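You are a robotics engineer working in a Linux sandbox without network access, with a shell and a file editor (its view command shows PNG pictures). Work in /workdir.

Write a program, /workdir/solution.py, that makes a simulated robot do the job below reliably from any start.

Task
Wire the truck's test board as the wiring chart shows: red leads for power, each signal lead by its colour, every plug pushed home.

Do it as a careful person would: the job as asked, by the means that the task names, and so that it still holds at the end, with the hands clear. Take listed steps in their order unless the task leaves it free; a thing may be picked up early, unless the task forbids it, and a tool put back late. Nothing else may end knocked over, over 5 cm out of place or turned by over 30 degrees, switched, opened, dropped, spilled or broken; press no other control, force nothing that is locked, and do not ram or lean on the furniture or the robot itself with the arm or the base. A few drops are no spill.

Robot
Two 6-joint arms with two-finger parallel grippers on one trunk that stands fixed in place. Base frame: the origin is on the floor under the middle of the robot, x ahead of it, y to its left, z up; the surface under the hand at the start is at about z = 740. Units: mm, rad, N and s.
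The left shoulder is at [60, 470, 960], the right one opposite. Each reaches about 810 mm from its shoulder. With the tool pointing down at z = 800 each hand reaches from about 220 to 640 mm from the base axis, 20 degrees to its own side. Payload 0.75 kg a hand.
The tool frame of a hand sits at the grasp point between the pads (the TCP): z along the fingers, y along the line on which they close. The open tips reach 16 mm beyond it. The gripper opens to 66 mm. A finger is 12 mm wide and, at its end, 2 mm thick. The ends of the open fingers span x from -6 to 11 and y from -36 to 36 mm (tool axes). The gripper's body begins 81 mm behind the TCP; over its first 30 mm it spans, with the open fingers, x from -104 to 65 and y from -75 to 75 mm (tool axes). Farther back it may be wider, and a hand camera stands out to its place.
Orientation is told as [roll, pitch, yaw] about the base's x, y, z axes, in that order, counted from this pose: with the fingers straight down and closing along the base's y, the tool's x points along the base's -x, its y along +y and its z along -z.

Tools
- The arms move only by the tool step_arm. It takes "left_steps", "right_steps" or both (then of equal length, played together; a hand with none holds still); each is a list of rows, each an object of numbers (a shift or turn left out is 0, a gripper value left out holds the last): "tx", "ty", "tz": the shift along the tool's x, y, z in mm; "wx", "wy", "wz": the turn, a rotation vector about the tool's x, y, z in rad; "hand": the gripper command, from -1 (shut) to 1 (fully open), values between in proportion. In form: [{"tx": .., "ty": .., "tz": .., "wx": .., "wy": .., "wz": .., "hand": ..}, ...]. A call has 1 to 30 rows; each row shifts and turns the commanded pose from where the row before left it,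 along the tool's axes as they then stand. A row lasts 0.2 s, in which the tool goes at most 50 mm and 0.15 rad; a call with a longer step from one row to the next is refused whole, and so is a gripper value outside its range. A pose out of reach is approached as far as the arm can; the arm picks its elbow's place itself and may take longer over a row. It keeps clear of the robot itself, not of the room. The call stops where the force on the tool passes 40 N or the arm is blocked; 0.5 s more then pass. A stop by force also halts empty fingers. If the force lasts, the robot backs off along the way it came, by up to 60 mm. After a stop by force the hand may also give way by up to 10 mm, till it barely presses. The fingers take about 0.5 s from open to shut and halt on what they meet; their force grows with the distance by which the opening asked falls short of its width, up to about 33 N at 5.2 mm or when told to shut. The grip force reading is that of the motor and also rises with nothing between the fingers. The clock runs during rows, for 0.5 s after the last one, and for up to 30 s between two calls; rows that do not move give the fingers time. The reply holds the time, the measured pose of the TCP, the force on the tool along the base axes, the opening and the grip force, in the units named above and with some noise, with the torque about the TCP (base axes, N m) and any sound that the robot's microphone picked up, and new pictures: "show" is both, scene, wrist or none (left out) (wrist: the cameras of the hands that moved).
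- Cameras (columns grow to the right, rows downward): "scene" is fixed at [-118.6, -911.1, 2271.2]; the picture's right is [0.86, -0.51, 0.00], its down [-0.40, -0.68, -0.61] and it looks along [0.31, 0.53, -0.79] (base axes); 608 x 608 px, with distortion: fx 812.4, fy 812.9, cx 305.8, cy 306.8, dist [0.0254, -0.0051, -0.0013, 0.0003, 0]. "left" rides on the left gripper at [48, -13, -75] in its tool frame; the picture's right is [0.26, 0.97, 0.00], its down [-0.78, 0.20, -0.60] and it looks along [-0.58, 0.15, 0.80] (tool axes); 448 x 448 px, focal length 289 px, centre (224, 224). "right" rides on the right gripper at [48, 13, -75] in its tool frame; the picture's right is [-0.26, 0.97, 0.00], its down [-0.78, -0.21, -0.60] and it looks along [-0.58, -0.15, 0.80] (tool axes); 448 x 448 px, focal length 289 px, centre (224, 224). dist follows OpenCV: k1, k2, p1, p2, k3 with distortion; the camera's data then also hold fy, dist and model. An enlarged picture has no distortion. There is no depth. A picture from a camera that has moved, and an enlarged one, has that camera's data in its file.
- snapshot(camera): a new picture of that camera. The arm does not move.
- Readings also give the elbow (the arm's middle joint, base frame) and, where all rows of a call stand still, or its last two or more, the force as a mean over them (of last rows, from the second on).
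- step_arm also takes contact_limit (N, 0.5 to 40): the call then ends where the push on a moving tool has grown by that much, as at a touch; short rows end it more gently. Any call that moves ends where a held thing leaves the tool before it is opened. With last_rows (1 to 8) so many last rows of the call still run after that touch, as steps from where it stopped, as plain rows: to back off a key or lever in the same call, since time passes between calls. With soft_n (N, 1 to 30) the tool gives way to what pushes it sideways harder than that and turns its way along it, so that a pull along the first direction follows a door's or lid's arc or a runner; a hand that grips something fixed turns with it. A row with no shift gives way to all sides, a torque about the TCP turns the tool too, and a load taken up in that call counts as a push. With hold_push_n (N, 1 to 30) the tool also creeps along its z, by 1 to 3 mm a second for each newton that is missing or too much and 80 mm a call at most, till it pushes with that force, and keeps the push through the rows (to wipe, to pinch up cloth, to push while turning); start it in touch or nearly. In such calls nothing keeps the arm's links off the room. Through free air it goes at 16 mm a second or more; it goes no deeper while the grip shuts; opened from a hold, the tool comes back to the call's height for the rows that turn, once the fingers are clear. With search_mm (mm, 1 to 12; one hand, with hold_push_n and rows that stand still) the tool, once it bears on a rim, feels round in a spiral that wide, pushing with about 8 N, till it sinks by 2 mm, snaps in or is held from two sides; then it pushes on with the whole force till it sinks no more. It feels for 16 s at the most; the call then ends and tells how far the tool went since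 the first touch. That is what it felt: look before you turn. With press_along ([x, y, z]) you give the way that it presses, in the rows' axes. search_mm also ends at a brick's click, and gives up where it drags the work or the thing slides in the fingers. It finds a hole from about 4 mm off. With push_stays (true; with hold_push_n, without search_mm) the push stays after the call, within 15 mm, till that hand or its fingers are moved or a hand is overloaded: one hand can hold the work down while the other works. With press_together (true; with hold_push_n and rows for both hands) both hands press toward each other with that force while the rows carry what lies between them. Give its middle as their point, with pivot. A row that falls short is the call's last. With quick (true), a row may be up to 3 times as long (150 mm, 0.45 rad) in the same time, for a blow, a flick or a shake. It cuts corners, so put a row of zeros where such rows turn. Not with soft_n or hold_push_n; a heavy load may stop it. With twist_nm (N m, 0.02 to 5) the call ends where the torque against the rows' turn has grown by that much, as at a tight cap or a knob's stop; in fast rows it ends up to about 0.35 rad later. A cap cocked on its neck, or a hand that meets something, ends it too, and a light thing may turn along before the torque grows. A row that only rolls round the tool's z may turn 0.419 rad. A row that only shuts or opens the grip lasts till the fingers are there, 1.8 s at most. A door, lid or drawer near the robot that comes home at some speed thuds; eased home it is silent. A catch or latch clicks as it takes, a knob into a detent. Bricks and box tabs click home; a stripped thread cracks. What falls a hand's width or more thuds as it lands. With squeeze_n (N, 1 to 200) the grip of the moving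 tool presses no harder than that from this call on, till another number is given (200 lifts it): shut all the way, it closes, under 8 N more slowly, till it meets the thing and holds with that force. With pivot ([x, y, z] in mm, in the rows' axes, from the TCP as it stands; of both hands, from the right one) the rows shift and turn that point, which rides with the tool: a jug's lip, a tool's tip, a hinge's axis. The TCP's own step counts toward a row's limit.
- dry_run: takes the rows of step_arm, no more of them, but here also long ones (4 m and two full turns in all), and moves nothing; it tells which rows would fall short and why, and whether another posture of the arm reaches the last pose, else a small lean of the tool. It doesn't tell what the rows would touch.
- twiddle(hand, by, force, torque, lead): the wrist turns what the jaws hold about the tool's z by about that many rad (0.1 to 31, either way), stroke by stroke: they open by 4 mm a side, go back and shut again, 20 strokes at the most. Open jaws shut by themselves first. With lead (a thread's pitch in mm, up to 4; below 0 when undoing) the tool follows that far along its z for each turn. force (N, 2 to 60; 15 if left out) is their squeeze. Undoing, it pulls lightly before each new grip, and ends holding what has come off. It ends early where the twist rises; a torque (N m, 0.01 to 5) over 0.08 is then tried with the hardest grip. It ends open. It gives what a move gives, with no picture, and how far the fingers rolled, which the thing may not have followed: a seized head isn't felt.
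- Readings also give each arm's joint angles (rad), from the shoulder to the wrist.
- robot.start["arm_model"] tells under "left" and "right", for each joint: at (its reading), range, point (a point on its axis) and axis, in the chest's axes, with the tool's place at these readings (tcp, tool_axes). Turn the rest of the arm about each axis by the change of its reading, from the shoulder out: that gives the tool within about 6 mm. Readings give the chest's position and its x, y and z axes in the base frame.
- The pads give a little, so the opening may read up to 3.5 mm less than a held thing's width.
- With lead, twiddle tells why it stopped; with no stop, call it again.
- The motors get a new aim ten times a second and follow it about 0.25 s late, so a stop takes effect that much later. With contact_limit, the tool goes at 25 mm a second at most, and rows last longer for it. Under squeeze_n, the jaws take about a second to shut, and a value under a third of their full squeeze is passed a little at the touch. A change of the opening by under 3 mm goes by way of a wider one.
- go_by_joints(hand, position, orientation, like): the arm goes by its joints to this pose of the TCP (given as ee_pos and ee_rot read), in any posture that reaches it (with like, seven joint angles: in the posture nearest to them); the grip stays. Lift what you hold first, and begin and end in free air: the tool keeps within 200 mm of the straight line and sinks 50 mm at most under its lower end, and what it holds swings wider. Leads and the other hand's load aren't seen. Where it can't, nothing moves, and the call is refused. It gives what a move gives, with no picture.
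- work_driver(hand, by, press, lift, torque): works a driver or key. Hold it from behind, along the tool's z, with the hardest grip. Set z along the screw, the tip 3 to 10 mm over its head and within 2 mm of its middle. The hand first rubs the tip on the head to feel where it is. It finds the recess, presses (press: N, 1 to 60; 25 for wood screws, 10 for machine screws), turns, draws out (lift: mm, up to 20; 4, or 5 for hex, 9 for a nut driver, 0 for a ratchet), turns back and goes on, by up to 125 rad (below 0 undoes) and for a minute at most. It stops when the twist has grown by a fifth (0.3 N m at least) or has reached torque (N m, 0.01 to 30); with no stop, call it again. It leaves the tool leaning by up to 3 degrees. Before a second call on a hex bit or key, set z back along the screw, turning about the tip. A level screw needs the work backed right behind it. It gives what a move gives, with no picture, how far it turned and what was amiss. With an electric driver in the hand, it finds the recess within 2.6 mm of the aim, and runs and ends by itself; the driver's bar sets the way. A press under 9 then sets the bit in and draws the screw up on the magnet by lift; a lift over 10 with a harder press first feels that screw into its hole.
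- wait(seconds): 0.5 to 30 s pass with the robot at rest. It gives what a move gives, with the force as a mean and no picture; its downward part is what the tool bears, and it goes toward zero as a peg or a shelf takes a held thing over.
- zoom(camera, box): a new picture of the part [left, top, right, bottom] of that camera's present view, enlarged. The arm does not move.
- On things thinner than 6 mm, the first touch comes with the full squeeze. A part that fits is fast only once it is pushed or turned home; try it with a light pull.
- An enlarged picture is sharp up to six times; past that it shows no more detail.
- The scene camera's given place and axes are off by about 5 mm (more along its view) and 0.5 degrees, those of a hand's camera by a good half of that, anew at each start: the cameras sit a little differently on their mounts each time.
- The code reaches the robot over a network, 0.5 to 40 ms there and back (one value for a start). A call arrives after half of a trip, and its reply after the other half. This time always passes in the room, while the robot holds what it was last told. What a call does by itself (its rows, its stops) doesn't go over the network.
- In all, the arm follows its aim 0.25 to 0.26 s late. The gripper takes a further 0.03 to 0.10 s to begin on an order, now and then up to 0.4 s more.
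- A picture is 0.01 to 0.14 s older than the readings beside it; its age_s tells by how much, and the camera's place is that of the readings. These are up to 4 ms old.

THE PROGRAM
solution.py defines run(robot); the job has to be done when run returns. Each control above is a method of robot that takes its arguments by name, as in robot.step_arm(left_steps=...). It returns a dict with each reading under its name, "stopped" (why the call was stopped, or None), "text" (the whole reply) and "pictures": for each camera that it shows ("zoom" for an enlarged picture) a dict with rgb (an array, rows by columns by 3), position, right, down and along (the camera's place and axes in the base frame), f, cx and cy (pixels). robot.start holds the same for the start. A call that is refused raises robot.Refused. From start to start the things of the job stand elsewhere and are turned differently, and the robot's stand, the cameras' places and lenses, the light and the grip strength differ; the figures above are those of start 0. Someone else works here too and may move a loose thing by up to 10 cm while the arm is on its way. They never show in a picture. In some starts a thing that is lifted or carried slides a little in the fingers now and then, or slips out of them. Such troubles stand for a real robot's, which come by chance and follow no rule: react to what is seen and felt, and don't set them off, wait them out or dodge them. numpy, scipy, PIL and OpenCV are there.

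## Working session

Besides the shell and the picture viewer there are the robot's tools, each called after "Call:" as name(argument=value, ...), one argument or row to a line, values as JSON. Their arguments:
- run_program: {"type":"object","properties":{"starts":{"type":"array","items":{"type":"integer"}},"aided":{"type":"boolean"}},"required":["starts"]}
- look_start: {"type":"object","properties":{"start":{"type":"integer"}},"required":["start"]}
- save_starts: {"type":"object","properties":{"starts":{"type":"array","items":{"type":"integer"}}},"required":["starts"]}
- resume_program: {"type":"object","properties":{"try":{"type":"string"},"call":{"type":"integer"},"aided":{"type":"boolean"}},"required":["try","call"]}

Start 0 reads:
clock: 0.0
left_ee_pos: [327.1, 133.2, 1011.7]
left_ee_rot: [0.012, 0.009, -0.002]
left_contact_force: [0.6, 0.8, 0.4]
left_wrist_torque: [-0.02, -0.01, 0.03]
left_grip_width: 65.9
left_grip_force: 0.1
left_joint angles: [0.901, 0.258, 0.0, 1.393, 0.0, 1.508, 0.897]
left_elbow: [143.0, 365.0, 1235.1]
right_ee_pos: [319.0, -151.8, 1052.0]
right_ee_rot: [-0.009, 0.009, 0.005]
right_contact_force: [0.0, 0.5, 0.0]
right_wrist_torque: [-0.03, 0.01, -0.02]
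right_grip_width: 65.9
right_grip_force: 0.1
right_joint angles: [0.887, 0.182, 0.0, 1.363, 0.002, 1.609, 0.881]
right_elbow: [131.0, -381.9, 1243.9]
chest position: [0.1, -0.0, 959.7]
chest axes: [[1.0, 0.0, 0.0], [0.0, 1.0, 0.0], [0.0, 0.0, 1.0]]
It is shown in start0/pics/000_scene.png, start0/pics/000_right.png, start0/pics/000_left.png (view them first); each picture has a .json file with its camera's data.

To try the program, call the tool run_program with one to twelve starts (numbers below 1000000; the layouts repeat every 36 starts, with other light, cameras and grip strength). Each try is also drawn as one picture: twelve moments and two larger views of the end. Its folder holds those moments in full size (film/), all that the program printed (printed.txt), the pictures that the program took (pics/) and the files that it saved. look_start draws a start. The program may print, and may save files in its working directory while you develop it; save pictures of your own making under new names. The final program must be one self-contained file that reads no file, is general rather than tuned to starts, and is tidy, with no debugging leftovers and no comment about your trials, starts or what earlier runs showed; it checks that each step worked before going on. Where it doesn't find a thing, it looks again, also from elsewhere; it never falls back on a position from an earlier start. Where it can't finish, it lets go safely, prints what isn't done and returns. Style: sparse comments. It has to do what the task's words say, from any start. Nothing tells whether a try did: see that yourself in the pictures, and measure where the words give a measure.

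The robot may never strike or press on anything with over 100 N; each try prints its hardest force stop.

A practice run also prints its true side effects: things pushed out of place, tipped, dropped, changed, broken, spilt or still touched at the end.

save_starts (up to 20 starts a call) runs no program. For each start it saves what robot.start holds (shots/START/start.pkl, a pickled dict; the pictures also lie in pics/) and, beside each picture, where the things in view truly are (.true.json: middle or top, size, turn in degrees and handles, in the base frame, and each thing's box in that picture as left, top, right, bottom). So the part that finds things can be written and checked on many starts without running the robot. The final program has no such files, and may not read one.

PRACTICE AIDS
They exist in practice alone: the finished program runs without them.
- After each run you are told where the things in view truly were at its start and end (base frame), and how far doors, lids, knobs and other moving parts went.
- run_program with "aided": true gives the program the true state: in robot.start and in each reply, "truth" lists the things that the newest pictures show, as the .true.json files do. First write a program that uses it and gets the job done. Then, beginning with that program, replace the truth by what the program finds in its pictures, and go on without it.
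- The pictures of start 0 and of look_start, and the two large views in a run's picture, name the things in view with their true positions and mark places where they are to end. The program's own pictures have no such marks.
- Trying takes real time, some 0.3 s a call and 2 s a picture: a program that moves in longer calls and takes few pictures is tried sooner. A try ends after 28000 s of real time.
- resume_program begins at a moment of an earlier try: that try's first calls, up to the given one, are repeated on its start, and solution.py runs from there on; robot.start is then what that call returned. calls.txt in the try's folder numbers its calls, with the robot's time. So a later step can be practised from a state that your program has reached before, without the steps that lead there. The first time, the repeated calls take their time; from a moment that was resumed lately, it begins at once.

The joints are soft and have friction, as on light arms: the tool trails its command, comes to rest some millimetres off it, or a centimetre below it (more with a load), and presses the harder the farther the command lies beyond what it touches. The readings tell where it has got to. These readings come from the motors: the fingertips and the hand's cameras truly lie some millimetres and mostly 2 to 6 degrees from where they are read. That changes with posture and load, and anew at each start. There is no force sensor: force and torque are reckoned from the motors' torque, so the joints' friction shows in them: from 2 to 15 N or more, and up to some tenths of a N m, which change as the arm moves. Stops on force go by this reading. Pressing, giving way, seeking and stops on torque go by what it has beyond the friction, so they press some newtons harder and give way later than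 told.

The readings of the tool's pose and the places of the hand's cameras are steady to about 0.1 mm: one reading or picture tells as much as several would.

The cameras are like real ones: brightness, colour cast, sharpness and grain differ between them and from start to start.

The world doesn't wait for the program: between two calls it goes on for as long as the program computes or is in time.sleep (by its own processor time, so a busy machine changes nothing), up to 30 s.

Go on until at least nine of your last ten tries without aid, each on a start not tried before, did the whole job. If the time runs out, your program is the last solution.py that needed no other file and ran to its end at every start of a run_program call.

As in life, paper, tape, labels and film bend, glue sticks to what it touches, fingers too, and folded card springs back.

```bash
cd /workdir; ls -laR . | head -50; cat start0/pics/*.json; nproc; free -g; python3 -c "import cv2, scipy, numpy, sys; print(cv2.__version__, scipy.__version__, numpy.__version__, sys.version)"
```

```text
.:
total 16
drwxr-xr-x  4 agent agent 4096 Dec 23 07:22 .
drwxr-xr-x 22 root  root  4096 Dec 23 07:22 ..
drwxr-xr-x  2 agent agent 4096 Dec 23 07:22 pics
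drwxr-xr-x  3 agent agent 4096 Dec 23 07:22 start0

./pics:
total 8
drwxr-xr-x 2 agent agent 4096 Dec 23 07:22 .
drwxr-xr-x 4 agent agent 4096 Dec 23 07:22 ..

./start0:
total 12
drwxr-xr-x 3 agent agent 4096 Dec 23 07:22 .
drwxr-xr-x 4 agent agent 4096 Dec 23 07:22 ..
drwxr-xr-x 2 agent agent 4096 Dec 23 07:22 pics

./start0/pics:
total 1084
drwxr-xr-x 2 agent agent   4096 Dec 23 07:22 .
drwxr-xr-x 3 agent agent   4096 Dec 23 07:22 ..
-rw-r--r-- 1 agent agent    195 Jan  1  1970 000_left.json
-rw-r--r-- 1 agent agent 266010 Jan  1  1970 000_left.png
-rw-r--r-- 1 agent agent    199 Jan  1  1970 000_right.json
-rw-r--r-- 1 agent agent 266230 Jan  1  1970 000_right.png
-rw-r--r-- 1 agent agent    277 Jan  1  1970 000_scene.json
-rw-r--r-- 1 agent agent 553599 Jan  1  1970 000_scene.png
{"position": [280.2, 119.5, 1086.3], "right": [-0.2547, 0.9669, 0.0154], "down": [0.7813, 0.1963, 0.5925], "along": [0.5698, 0.163, -0.8055], "f": 288.6, "cx": 224.0, "cy": 224.0, "age_s": 0.051}{"position": [271.4, -138.7, 1127.0], "right": [0.2505, 0.9681, -0.0101], "down": [0.7817, -0.1961, 0.5921], "along": [0.5712, -0.1562, -0.8058], "f": 288.6, "cx": 224.0, "cy": 224.0, "age_s": 0.031}{"position": [-118.6, -911.1, 2271.2], "right": [0.8628, -0.5055, 0.0], "down": [-0.4004, -0.6834, -0.6104], "along": [0.3086, 0.5267, -0.7921], "f": 812.4, "cx": 305.8, "cy": 306.8, "fy": 812.9, "dist": [0.0254, -0.0051, -0.0013, 0.0003, 0], "model": "radial", "age_s": 0.112}2
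               total        used        free      shared  buff/cache   available
Mem:               3           0           3           0           0           3
Swap:              0           0           0
4.12.0 1.16.1 2.3.5 3.13.15 (main, Aug  5 2026, 12:25:43) [GCC 15.3.0]
```

View /workdir/start0/pics/000_scene.png

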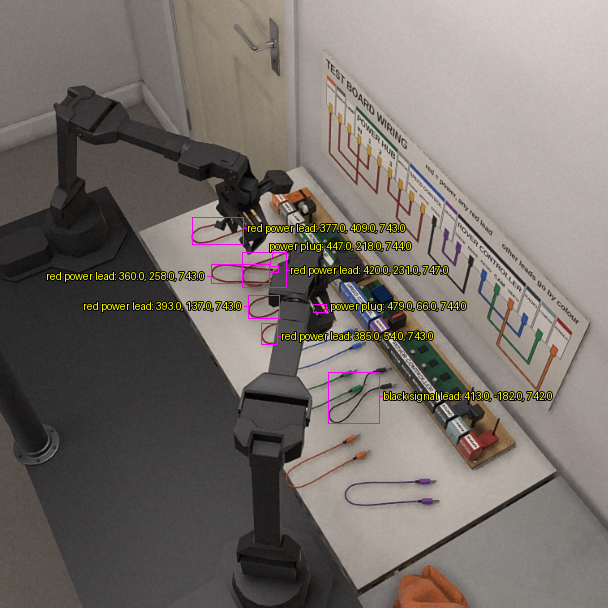

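View /workdir/start0/pics/000_left.png

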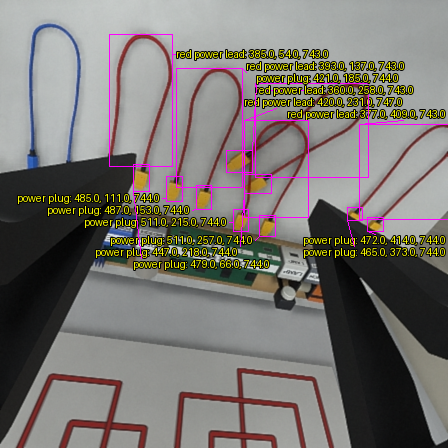

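View /workdir/start0/pics/000_right.png

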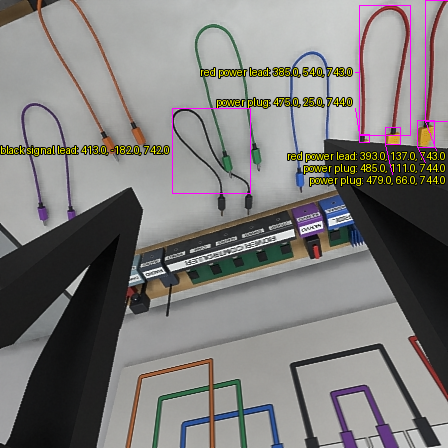

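Call:
save_starts(
  starts=[0,1,2,3,4,5,6,7,8,9,10,11,12,13,14,15,16,17,18,19],
)

```text
shots/0: start.pkl, pics/000_scene.true.json, pics/000_right.true.json, pics/000_left.true.json
shots/1: start.pkl, pics/000_scene.true.json, pics/000_right.true.json, pics/000_left.true.json
shots/2: start.pkl, pics/000_scene.true.json, pics/000_right.true.json, pics/000_left.true.json
shots/3: start.pkl, pics/000_scene.true.json, pics/000_right.true.json, pics/000_left.true.json
shots/4: start.pkl, pics/000_scene.true.json, pics/000_right.true.json, pics/000_left.true.json
shots/5: start.pkl, pics/000_scene.true.json, pics/000_right.true.json, pics/000_left.true.json
shots/6: start.pkl, pics/000_scene.true.json, pics/000_right.true.json, pics/000_left.true.json
shots/7: start.pkl, pics/000_scene.true.json, pics/000_right.true.json, pics/000_left.true.json
shots/8: start.pkl, pics/000_scene.true.json, pics/000_right.true.json, pics/000_left.true.json
shots/9: start.pkl, pics/000_scene.true.json, pics/000_right.true.json, pics/000_left.true.json
shots/10: start.pkl, pics/000_scene.true.json, pics/000_right.true.json, pics/000_left.true.json
shots/11: start.pkl, pics/000_scene.true.json, pics/000_right.true.json, pics/000_left.true.json
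shots/12: start.pkl, pics/000_scene.true.json, pics/000_right.true.json, pics/000_left.true.json
shots/13: start.pkl, pics/000_scene.true.json, pics/000_right.true.json, pics/000_left.true.json
shots/14: start.pkl, pics/000_scene.true.json, pics/000_right.true.json, pics/000_left.true.json
shots/15: start.pkl, pics/000_scene.true.json, pics/000_right.true.json, pics/000_left.true.json
shots/16: start.pkl, pics/000_scene.true.json, pics/000_right.true.json, pics/000_left.true.json
shots/17: start.pkl, pics/000_scene.true.json, pics/000_right.true.json, pics/000_left.true.json
shots/18: start.pkl, pics/000_scene.true.json, pics/000_right.true.json, pics/000_left.true.json
shots/19: start.pkl, pics/000_scene.true.json, pics/000_right.true.json, pics/000_left.true.json
```

```bash
cd /workdir; ls -R shots/0; cat shots/0/pics/000_scene.true.json; echo; cat shots/0/pics/000_left.true.json; python3 -c "
import pickle
d=pickle.load(open('shots/0/start.pkl','rb'))
for k,v in d.items():
    if k=='pictures':
        for c,p in v.items(): print(c,{a:(b if a!='rgb' else b.shape) for a,b in p.items()})
    else: print(k,v)
"
```

```text
shots/0:
pics
start.pkl

shots/0/pics:
000_left.json
000_left.png
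000_left.true.json
000_right.json
000_right.png
000_right.true.json
000_scene.json
000_scene.png
000_scene.true.json
{"time_s": 0.0, "things": [{"name": "red power lead", "centre": [377.0, 409.0, 743.0], "corners": [[318.0, 401.0, 742.0], [448.0, 376.0, 744.0], [455.0, 417.0, 744.0], [325.0, 435.0, 742.0]], "top_z": 744.0, "box": [192, 217, 243, 244]}, {"name": "power plug", "centre": [472.0, 414.0, 744.0], "size": [16.0, 9.0, 37.0], "yaw": -100.0, "tilt": 90, "foot_top_z": [740.0, 749.0]}, {"name": "power plug", "centre": [465.0, 373.0, 744.0], "size": [16.0, 9.0, 37.0], "yaw": -100.0, "tilt": 90, "foot_top_z": [740.0, 749.0]}, {"name": "red power lead", "centre": [420.0, 231.0, 747.0], "corners": [[372.0, 252.0, 747.0], [369.0, 205.0, 747.0], [493.0, 215.0, 745.0], [494.0, 257.0, 744.0]], "top_z": 752.0, "box": [242, 252, 286, 287]}, {"name": "power plug", "centre": [511.0, 257.0, 744.0], "size": [16.0, 9.0, 37.0], "yaw": -91.0, "tilt": 90, "foot_top_z": [740.0, 749.0]}, {"name": "power plug", "centre": [511.0, 215.0, 744.0], "size": [16.0, 9.0, 37.0], "yaw": -91.0, "tilt": 90, "foot_top_z": [740.0, 749.0]}, {"name": "red power lead", "centre": [360.0, 258.0, 743.0], "corners": [[304.0, 278.0, 742.0], [407.0, 195.0, 744.0], [433.0, 229.0, 744.0], [325.0, 305.0, 742.0]], "top_z": 744.0, "box": [211, 264, 269, 283]}, {"name": "power plug", "centre": [447.0, 218.0, 744.0], "size": [16.0, 9.0, 37.0], "yaw": -127.0, "tilt": 90, "foot_top_z": [740.0, 749.0], "box": [269, 266, 278, 272]}, {"name": "power plug", "centre": [421.0, 185.0, 744.0], "size": [16.0, 9.0, 37.0], "yaw": -127.0, "tilt": 90, "foot_top_z": [740.0, 749.0]}, {"name": "red power lead", "centre": [393.0, 137.0, 743.0], "corners": [[335.0, 122.0, 742.0], [467.0, 112.0, 744.0], [470.0, 154.0, 744.0], [338.0, 156.0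, 742.0]], "top_z": 744.0, "box": [248, 295, 279, 318]}, {"name": "power plug", "centre": [487.0, 153.0, 744.0], "size": [16.0, 9.0, 37.0], "yaw": -93.0, "tilt": 90, "foot_top_z": [740.0, 749.0]}, {"name": "power plug", "centre": [485.0, 111.0, 744.0], "size": [16.0, 9.0, 37.0], "yaw": -93.0, "tilt": 90, "foot_top_z": [740.0, 749.0]}, {"name": "red power lead", "centre": [385.0, 54.0, 743.0], "corners": [[326.0, 42.0, 742.0], [458.0, 26.0, 744.0], [462.0, 68.0, 744.0], [330.0, 76.0, 742.0]], "top_z": 744.0, "box": [261, 323, 277, 344]}, {"name": "power plug", "centre": [479.0, 66.0, 744.0], "size": [16.0, 9.0, 37.0], "yaw": -95.0, "tilt": 90, "foot_top_z": [740.0, 749.0], "box": [313, 304, 326, 312]}, {"name": "power plug", "centre": [475.0, 25.0, 744.0], "size": [16.0, 9.0, 37.0], "yaw": -95.0, "tilt": 90, "foot_top_z": [740.0, 749.0]}, {"name": "black signal lead", "centre": [413.0, -182.0, 742.0], "corners": [[350.0, -186.0, 741.0], [354.0, -210.0, 742.0], [477.0, -185.0, 745.0], [490.0, -145.0, 745.0]], "top_z": 745.0, "box": [328, 372, 379, 423]}]}
{"time_s": 0.0, "things": [{"name": "red power lead", "centre": [377.0, 409.0, 743.0], "corners": [[318.0, 401.0, 742.0], [448.0, 376.0, 744.0], [455.0, 417.0, 744.0], [325.0, 435.0, 742.0]], "top_z": 744.0, "box": [359, 124, 448, 219]}, {"name": "power plug", "centre": [472.0, 414.0, 744.0], "size": [16.0, 9.0, 37.0], "yaw": -100.0, "tilt": 90, "foot_top_z": [740.0, 749.0], "box": [367, 217, 383, 231]}, {"name": "power plug", "centre": [465.0, 373.0, 744.0], "size": [16.0, 9.0, 37.0], "yaw": -100.0, "tilt": 90, "foot_top_z": [740.0, 749.0], "box": [347, 207, 362, 220]}, {"name": "red power lead", "centre": [420.0, 231.0, 747.0], "corners": [[372.0, 252.0, 747.0], [369.0, 205.0, 747.0], [493.0, 215.0, 745.0], [494.0, 257.0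, 744.0]], "top_z": 752.0, "box": [244, 120, 308, 217]}, {"name": "power plug", "centre": [511.0, 257.0, 744.0], "size": [16.0, 9.0, 37.0], "yaw": -91.0, "tilt": 90, "foot_top_z": [740.0, 749.0], "box": [259, 215, 275, 236]}, {"name": "power plug", "centre": [511.0, 215.0, 744.0], "size": [16.0, 9.0, 37.0], "yaw": -91.0, "tilt": 90, "foot_top_z": [740.0, 749.0], "box": [233, 209, 248, 231]}, {"name": "red power lead", "centre": [360.0, 258.0, 743.0], "corners": [[304.0, 278.0, 742.0], [407.0, 195.0, 744.0], [433.0, 229.0, 744.0], [325.0, 305.0, 742.0]], "top_z": 744.0, "box": [255, 83, 368, 177]}, {"name": "power plug", "centre": [447.0, 218.0, 744.0], "size": [16.0, 9.0, 37.0], "yaw": -127.0, "tilt": 90, "foot_top_z": [740.0, 749.0], "box": [244, 174, 271, 193]}, {"name": "power plug", "centre": [421.0, 185.0, 744.0], "size": [16.0, 9.0, 37.0], "yaw": -127.0, "tilt": 90, "foot_top_z": [740.0, 749.0], "box": [226, 150, 252, 172]}, {"name": "red power lead", "centre": [393.0, 137.0, 743.0], "corners": [[335.0, 122.0, 742.0], [467.0, 112.0, 744.0], [470.0, 154.0, 744.0], [338.0, 156.0, 742.0]], "top_z": 744.0, "box": [176, 68, 242, 187]}, {"name": "power plug", "centre": [487.0, 153.0, 744.0], "size": [16.0, 9.0, 37.0], "yaw": -93.0, "tilt": 90, "foot_top_z": [740.0, 749.0], "box": [196, 185, 211, 209]}, {"name": "power plug", "centre": [485.0, 111.0, 744.0], "size": [16.0, 9.0, 37.0], "yaw": -93.0, "tilt": 90, "foot_top_z": [740.0, 749.0], "box": [166, 176, 182, 201]}, {"name": "red power lead", "centre": [385.0, 54.0, 743.0], "corners": [[326.0, 42.0, 742.0], [458.0, 26.0, 744.0], [462.0, 68.0, 744.0], [330.0, 76.0, 742.0]], "top_z": 744.0, "box": [109, 34, 172, 166]}, {"name": "power plug", "centre": [479.0, 66.0, 744.0], "size": [16.0, 9.0, 37.0], "yaw": -95.0, "tilt":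 90, "foot_top_z": [740.0, 749.0], "box": [133, 164, 149, 191]}, {"name": "power plug", "centre": [475.0, 25.0, 744.0], "size": [16.0, 9.0, 37.0], "yaw": -95.0, "tilt": 90, "foot_top_z": [740.0, 749.0]}, {"name": "black signal lead", "centre": [413.0, -182.0, 742.0], "corners": [[350.0, -186.0, 741.0], [354.0, -210.0, 742.0], [477.0, -185.0, 745.0], [490.0, -145.0, 745.0]], "top_z": 745.0}]}stopped None
text clock: 0.0
left_ee_pos: [327.1, 133.2, 1011.7]
left_ee_rot: [0.012, 0.009, -0.002]
left_contact_force: [0.6, 0.8, 0.4]
left_wrist_torque: [-0.02, -0.01, 0.03]
left_grip_width: 65.9
left_grip_force: 0.1
left_joint angles: [0.901, 0.258, 0.0, 1.393, 0.0, 1.508, 0.897]
left_elbow: [143.0, 365.0, 1235.1]
right_ee_pos: [319.0, -151.8, 1052.0]
right_ee_rot: [-0.009, 0.009, 0.005]
right_contact_force: [0.0, 0.5, 0.0]
right_wrist_torque: [-0.03, 0.01, -0.02]
right_grip_width: 65.9
right_grip_force: 0.1
right_joint angles: [0.887, 0.182, 0.0, 1.363, 0.002, 1.609, 0.881]
right_elbow: [131.0, -381.9, 1243.9]
chest position: [0.1, -0.0, 959.7]
chest axes: [[1.0, 0.0, 0.0], [0.0, 1.0, 0.0], [0.0, 0.0, 1.0]]
clock 0.0
left_ee_pos [327.1, 133.2, 1011.7]
left_ee_rot [0.012, 0.009, -0.002]
left_contact_force [0.6, 0.8, 0.4]
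left_wrist_torque [-0.02, -0.01, 0.03]
left_grip_width 65.9
left_grip_force 0.1
left_joint angles [0.901, 0.258, 0.0, 1.393, 0.0, 1.508, 0.897]
left_elbow [143.0, 365.0, 1235.1]
right_ee_pos [319.0, -151.8, 1052.0]
right_ee_rot [-0.009, 0.009, 0.005]
right_contact_force [0.0, 0.5, 0.0]
right_wrist_torque [-0.03, 0.01, -0.02]
right_grip_width 65.9
right_grip_force 0.1
right_joint angles [0.887, 0.182, 0.0, 1.363, 0.002, 1.609, 0.881]
right_elbow [131.0, -381.9, 1243.9]
chest position [0.1, -0.0, 959.7]
chest axes [[1.0, 0.0, 0.0], [0.0, 1.0, 0.0], [0.0, 0.0, 1.0]]
scene {'position': array([-118.6, -911.1, 2271.2]), 'right': array([ 0.8628, -0.5055,  0.    ]), 'down': array([-0.4004, -0.6834, -0.6104]), 'along': array([ 0.3086,  0.5267, -0.7921]), 'f': 812.4, 'cx': 305.8, 'cy': 306.8, 'fy': 812.9, 'dist': array([ 0.0254, -0.0051, -0.0013,  0.0003,  0.    ]), 'model': 'radial', 'age_s': 0.112, 'rgb': (608, 608, 3)}
right {'position': array([ 271.4, -138.7, 1127. ]), 'right': array([ 0.2505,  0.9681, -0.0101]), 'down': array([ 0.7817, -0.1961,  0.5921]), 'along': array([ 0.5712, -0.1562, -0.8058]), 'f': 288.6, 'cx': 224.0, 'cy': 224.0, 'age_s': 0.031, 'rgb': (448, 448, 3)}
left {'position': array([ 280.2,  119.5, 1086.3]), 'right': array([-0.2547,  0.9669,  0.0154]), 'down': array([0.7813, 0.1963, 0.5925]), 'along': array([ 0.5698,  0.163 , -0.8055]), 'f': 288.6, 'cx': 224.0, 'cy': 224.0, 'age_s': 0.051, 'rgb': (448, 448, 3)}
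arm_model {'left': {'at': [0.90007, 0.25744, 0.0, 1.39207, -0.00052, 1.50796, 0.89675], 'range': [[-3.05433, 3.05433], [-1.81514, 1.22173], [0.0, 0.0], [0.03491, 3.10669], [-3.05433, 3.05433], [-1.8326, 2.19911], [-3.05433, 3.05433]], 'point': [[60.0, 470.0, -48.0], [60.0, 470.0, 0.0], [60.0, 470.0, 0.0], [143.3, 365.0, 275.0], [267.2, 208.9, 259.2], [329.1, 130.8, 251.4], [328.1, 132.1, 146.7]], 'axis': [[0.0, 0.0, -1.0], [0.7834, 0.6215, 0.0], [0.0, 0.0, 0.0], [0.7834, 0.6215, 0.0], [-0.6196, 0.781, 0.0786], [0.7834, 0.6215, 0.0005], [0.0095, -0.0127, 0.9999]], 'slides': [False, False, False, False, False, False, False], 'tcp': [327.3, 133.3, 51.7], 'tool_axes': [[-1.0, 0.0026, 0.0088], [0.0027, 0.9999, 0.0127], [-0.0087, 0.0127, -0.9999]]}, 'right': {'at': [0.8875, 0.18186, 0.0, 1.36363, 0.00105, 1.60867, 0.88209], 'range': [[-3.05433, 3.05433], [-1.81514, 1.22173], [0.0, 0.0], [0.03491, 3.10669], [-3.05433, 3.05433], [-1.8326, 2.19911], [-3.05433, 3.05433]], 'point': [[60.0, -470.0, -48.1], [60.0, -470.0, 0.0], [60.0, -470.0, 0.0], [131.2, -382.5, 284.3], [257.5, -227.5, 289.3], [320.6, -149.9, 291.8], [319.7, -150.9, 187.1]], 'axis': [[0.0, 0.0, 1.0], [-0.7755, 0.6314, 0.0], [0.0, 0.0, 0.0], [-0.7755, 0.6314, 0.0], [0.6312, 0.7752, 0.0252], [-0.7755, 0.6314, 0.001], [-0.0088, -0.0092, -0.9999]], 'slides': [False, False, False, False, False, False, False], 'tcp': [318.9, -151.8, 92.1], 'tool_axes': [[-1.0, -0.0045, 0.008], [-0.0046, 0.9999, -0.0092], [-0.008, -0.0092, -0.9999]]}}
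```

```bash
cd /workdir; mkdir -p dev out; cat > dev/mont.py <<'E'
import sys, cv2, numpy as np
def mont(files, out, cols=3, size=None):
    ims=[cv2.imread(f) if isinstance(f,str) else f for f in files]
    if size: ims=[cv2.resize(i,(size,int(size*i.shape[0]/i.shape[1])),interpolation=cv2.INTER_AREA if size<i.shape[1] else cv2.INTER_CUBIC) for i in ims]
    h=max(i.shape[0] for i in ims); w=max(i.shape[1] for i in ims)
    rows=(len(ims)+cols-1)//cols
    M=np.zeros((rows*h,cols*w,3),np.uint8)
    for k,i in enumerate(ims):
        M[k//cols*h:k//cols*h+i.shape[0],k%cols*w:k%cols*w+i.shape[1]]=i
    cv2.imwrite(out,M)
if __name__=='__main__':
    mont(sys.argv[4:],sys.argv[1],int(sys.argv[2]),int(sys.argv[3]) or None)
E
python3 dev/mont.py out/m.png 3 0 shots/{0,1,2,3,4,5}/pics/000_scene.png
```

```text
(no output)
```

View /workdir/out/m.png

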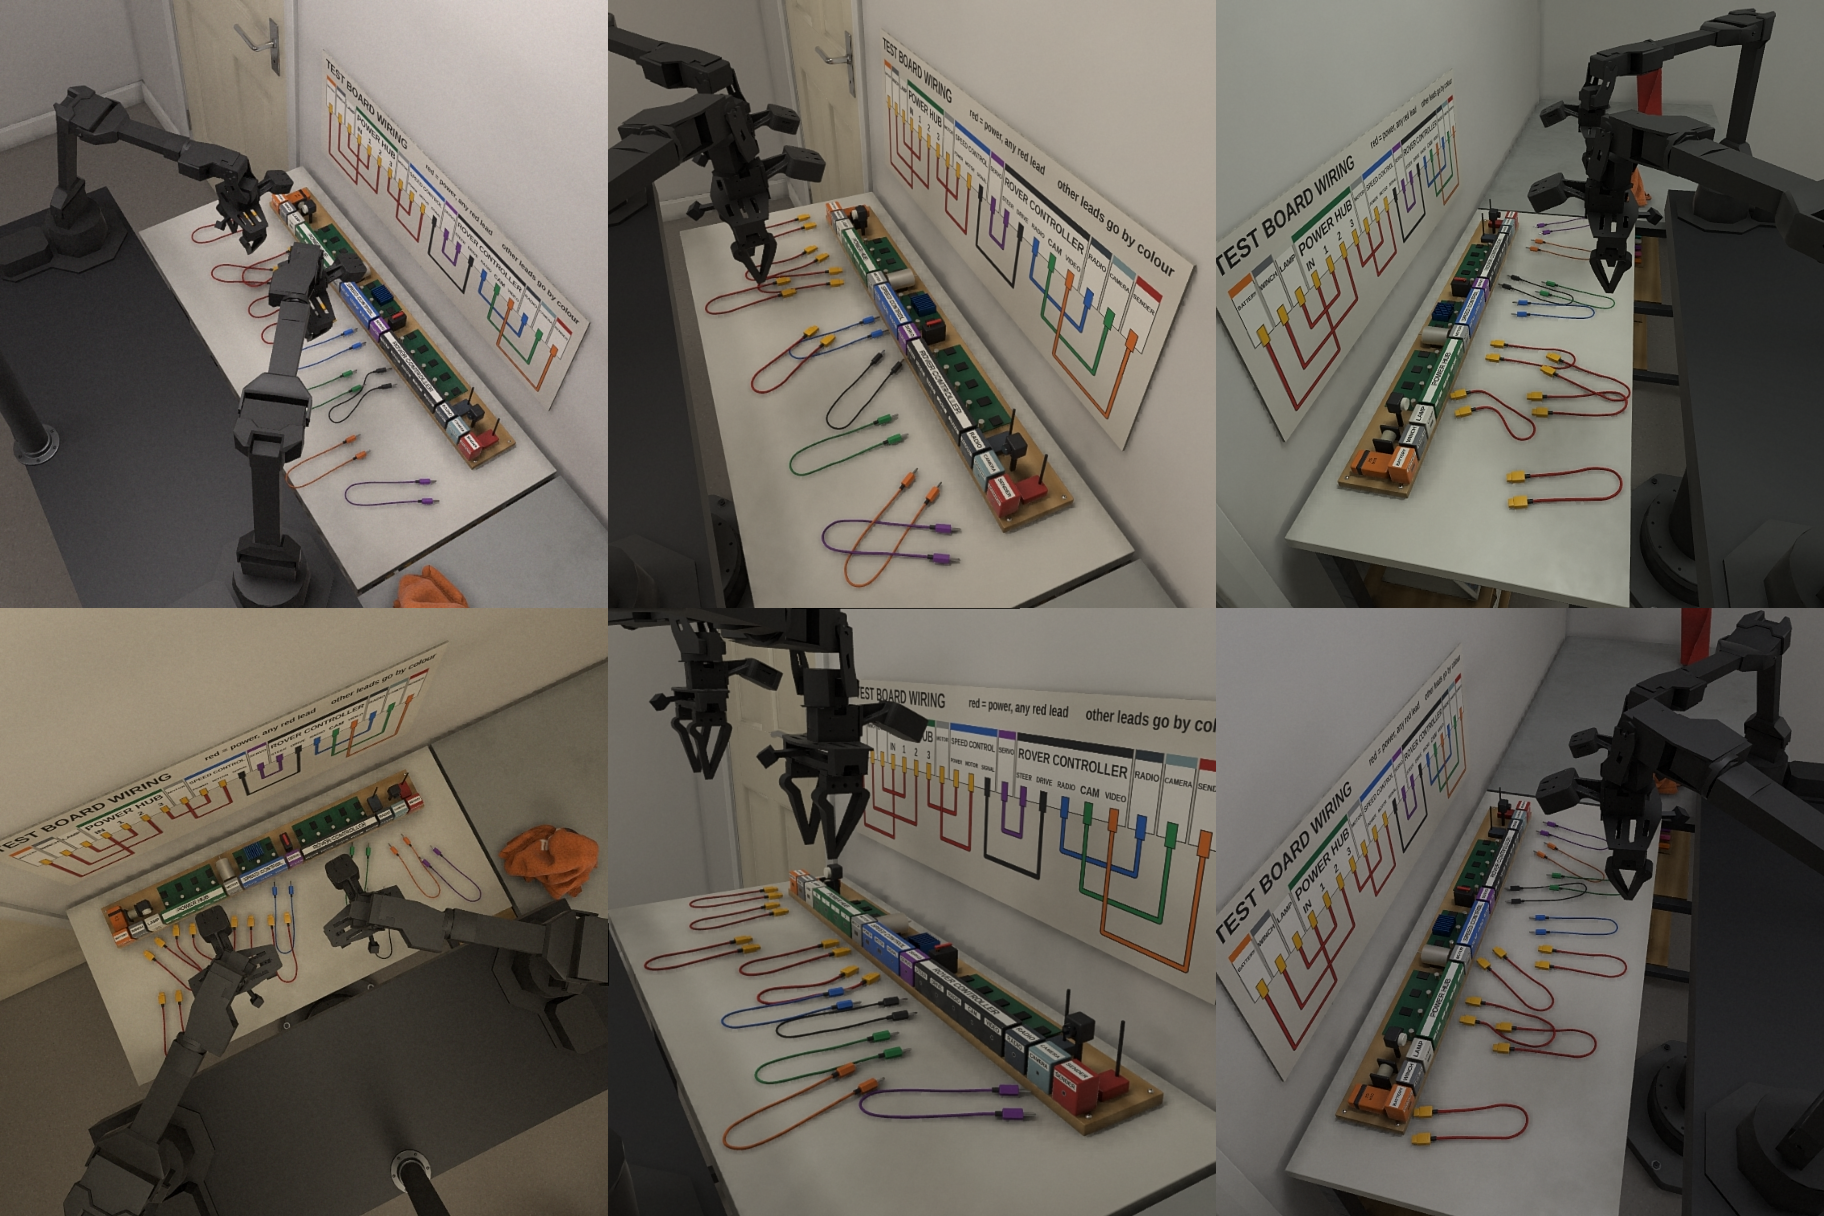

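Call:
save_starts(
  starts=[20,21,22,23,24,25,26,27,28,29,30,31,32,33,34,35],
)

```text
shots/20: start.pkl, pics/000_scene.true.json, pics/000_right.true.json, pics/000_left.true.json
shots/21: start.pkl, pics/000_scene.true.json, pics/000_right.true.json, pics/000_left.true.json
shots/22: start.pkl, pics/000_scene.true.json, pics/000_right.true.json, pics/000_left.true.json
shots/23: start.pkl, pics/000_scene.true.json, pics/000_right.true.json, pics/000_left.true.json
shots/24: start.pkl, pics/000_scene.true.json, pics/000_right.true.json, pics/000_left.true.json
shots/25: start.pkl, pics/000_scene.true.json, pics/000_right.true.json, pics/000_left.true.json
shots/26: start.pkl, pics/000_scene.true.json, pics/000_right.true.json, pics/000_left.true.json
shots/27: start.pkl, pics/000_scene.true.json, pics/000_right.true.json, pics/000_left.true.json
shots/28: start.pkl, pics/000_scene.true.json, pics/000_right.true.json, pics/000_left.true.json
shots/29: start.pkl, pics/000_scene.true.json, pics/000_right.true.json, pics/000_left.true.json
shots/30: start.pkl, pics/000_scene.true.json, pics/000_right.true.json, pics/000_left.true.json
shots/31: start.pkl, pics/000_scene.true.json, pics/000_right.true.json, pics/000_left.true.json
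shots/32: start.pkl, pics/000_scene.true.json, pics/000_right.true.json, pics/000_left.true.json
shots/33: start.pkl, pics/000_scene.true.json, pics/000_right.true.json, pics/000_left.true.json
shots/34: start.pkl, pics/000_scene.true.json, pics/000_right.true.json, pics/000_left.true.json
shots/35: start.pkl, pics/000_scene.true.json, pics/000_right.true.json, pics/000_left.true.json
```

```bash
cd /workdir; python3 dev/mont.py out/m.png 3 0 shots/{6,7,8,9,10,11}/pics/000_scene.png; python3 - <<'E'
import json,glob,collections
c=collections.Counter()
ex={}
for f in glob.glob('shots/*/pics/*.true.json'):
    for t in json.load(open(f))['things']:
        c[t['name']]+=1; ex[t['name']]=(f,t)
print(c)
for k,v in ex.items(): print(v)
E
```

```text
Counter({'power plug': 1062, 'red power lead': 540, 'black signal lead': 108, 'black signal plug': 18})
('shots/34/pics/000_left.true.json', {'name': 'red power lead', 'centre': [339.0, -28.0, 743.0], 'corners': [[282.0, -15.0, 743.0], [283.0, -49.0, 742.0], [415.0, -45.0, 745.0], [413.0, -3.0, 744.0]], 'top_z': 745.0, 'box': [74, 0, 141, 121]})
('shots/34/pics/000_left.true.json', {'name': 'power plug', 'centre': [433.0, -44.0, 744.0], 'size': [16.0, 9.0, 37.0], 'yaw': -87.0, 'tilt': 90, 'foot_top_z': [740.0, 749.0], 'box': [83, 112, 101, 137]})
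('shots/34/pics/000_left.true.json', {'name': 'black signal lead', 'centre': [266.0, -269.0, 743.0], 'corners': [[205.0, -261.0, 741.0], [205.0, -291.0, 741.0], [342.0, -284.0, 745.0], [341.0, -244.0, 745.0]], 'top_z': 745.0})
('shots/15/pics/000_left.true.json', {'name': 'black signal plug', 'centre': [489.0, -195.0, 745.0], 'size': [12.0, 10.0, 43.0], 'yaw': -76.0, 'tilt': 90, 'foot_top_z': [740.0, 750.0]})
```

View /workdir/out/m.png

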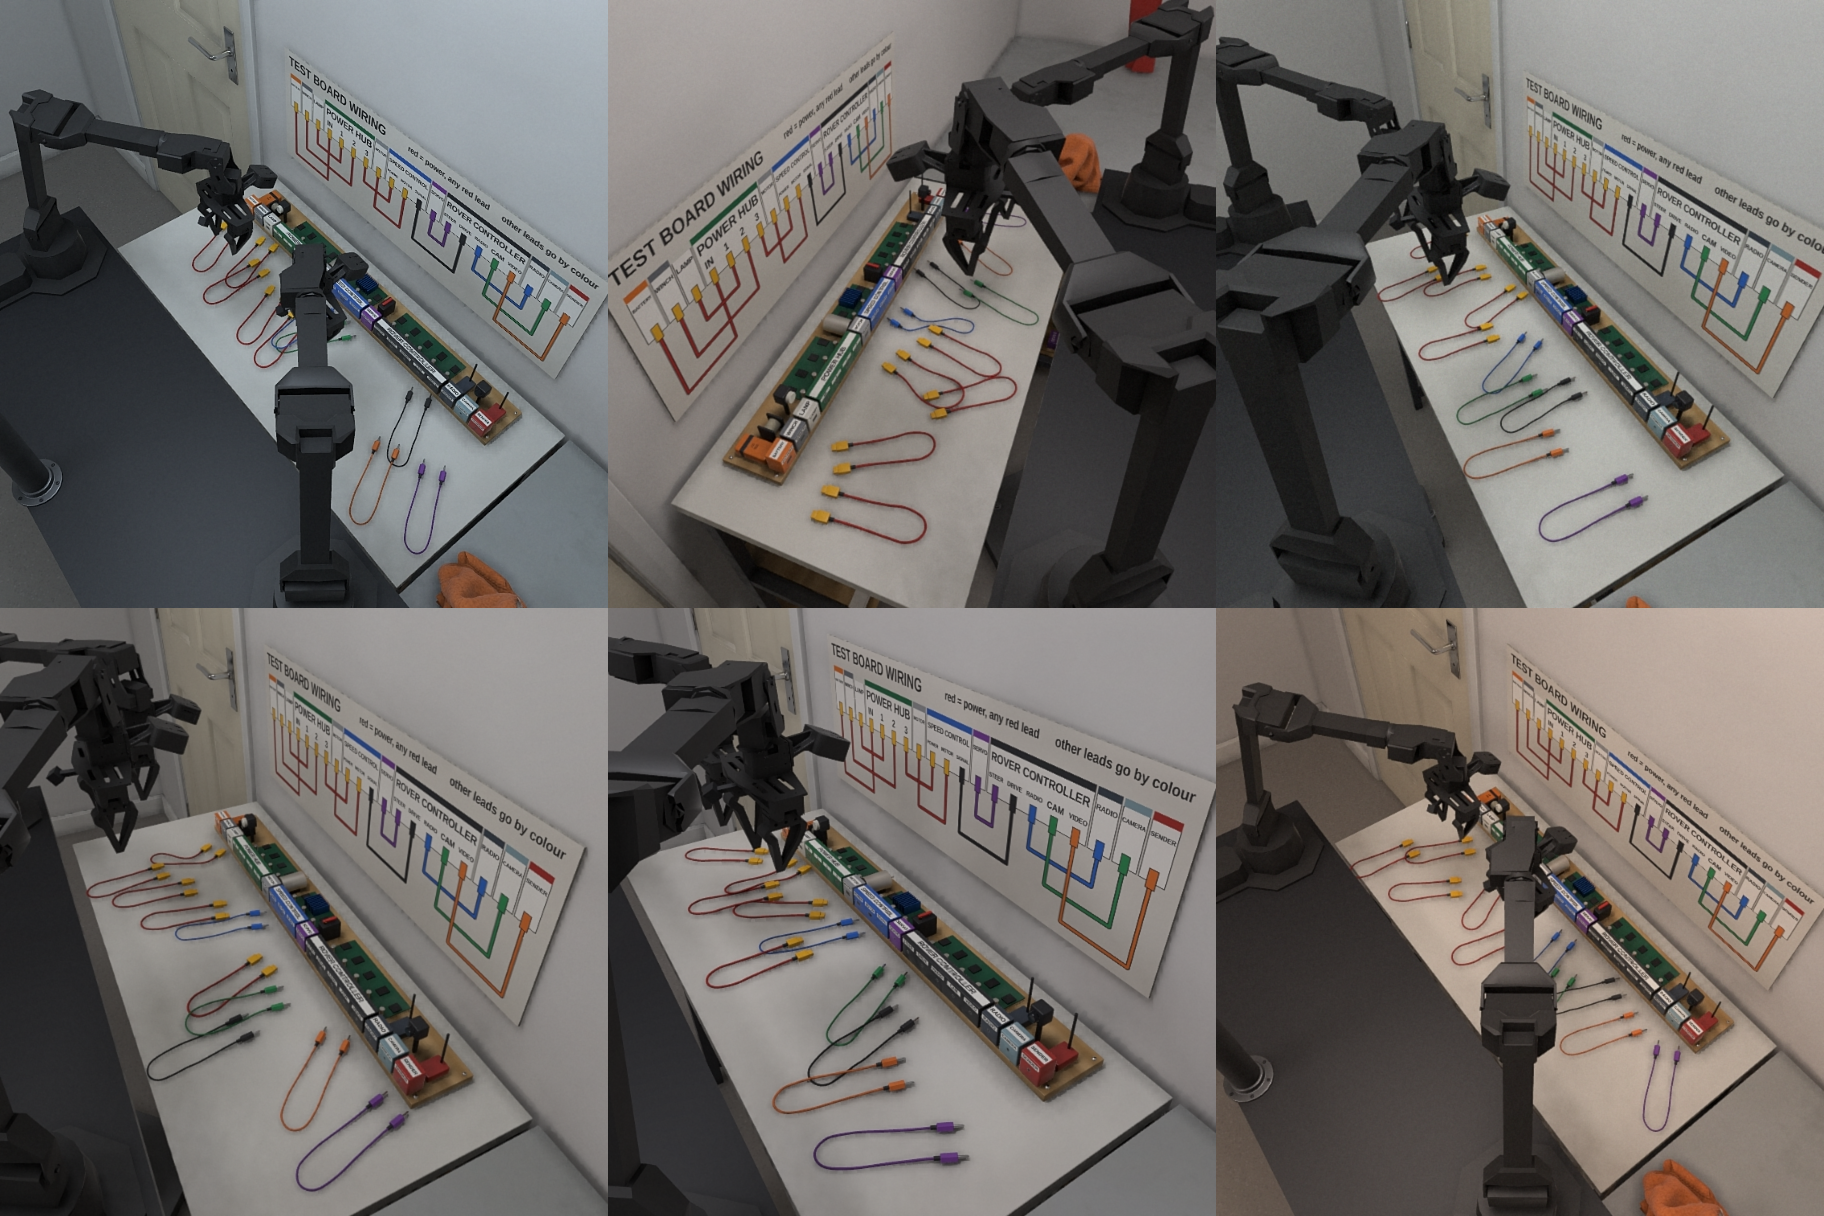

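```bash
cd /workdir; python3 dev/mont.py out/m.png 4 480 shots/{12,13,14,15,16,17,18,19,20,21,22,23}/pics/000_scene.png; python3 dev/mont.py out/m2.png 4 480 shots/{24,25,26,27,28,29,30,31,32,33,34,35}/pics/000_scene.png
cat > solution.py <<'E'
import numpy as np
def run(robot):
    for box in ([310,40,450,180],[380,150,520,290],[460,260,600,400],[260,170,380,290],[330,260,450,380],[400,360,520,480],[320,420,450,520]):
        r=robot.zoom(camera='scene',box=box)
        print(r['text']); print({k:(v if k!='rgb' else v.shape) for k,v in r['pictures']['zoom'].items()})
    print(r.keys())
    print(robot.start.get('truth'))
    r=robot.zoom(camera='left',box=[120,150,240,270])
    print({k:(v if k!='rgb' else v.shape) for k,v in r['pictures']['zoom'].items()})
    print(r.get('truth'))
    r=robot.zoom(camera='right',box=[180,130,300,250])
    print(r.get('truth'))
    r=robot.zoom(camera='right',box=[0,0,448,448])
    print({k:(v if k!='rgb' else v.shape) for k,v in r['pictures']['zoom'].items()})
    print(r.get('truth'))
E
```

```text
(no output)
```

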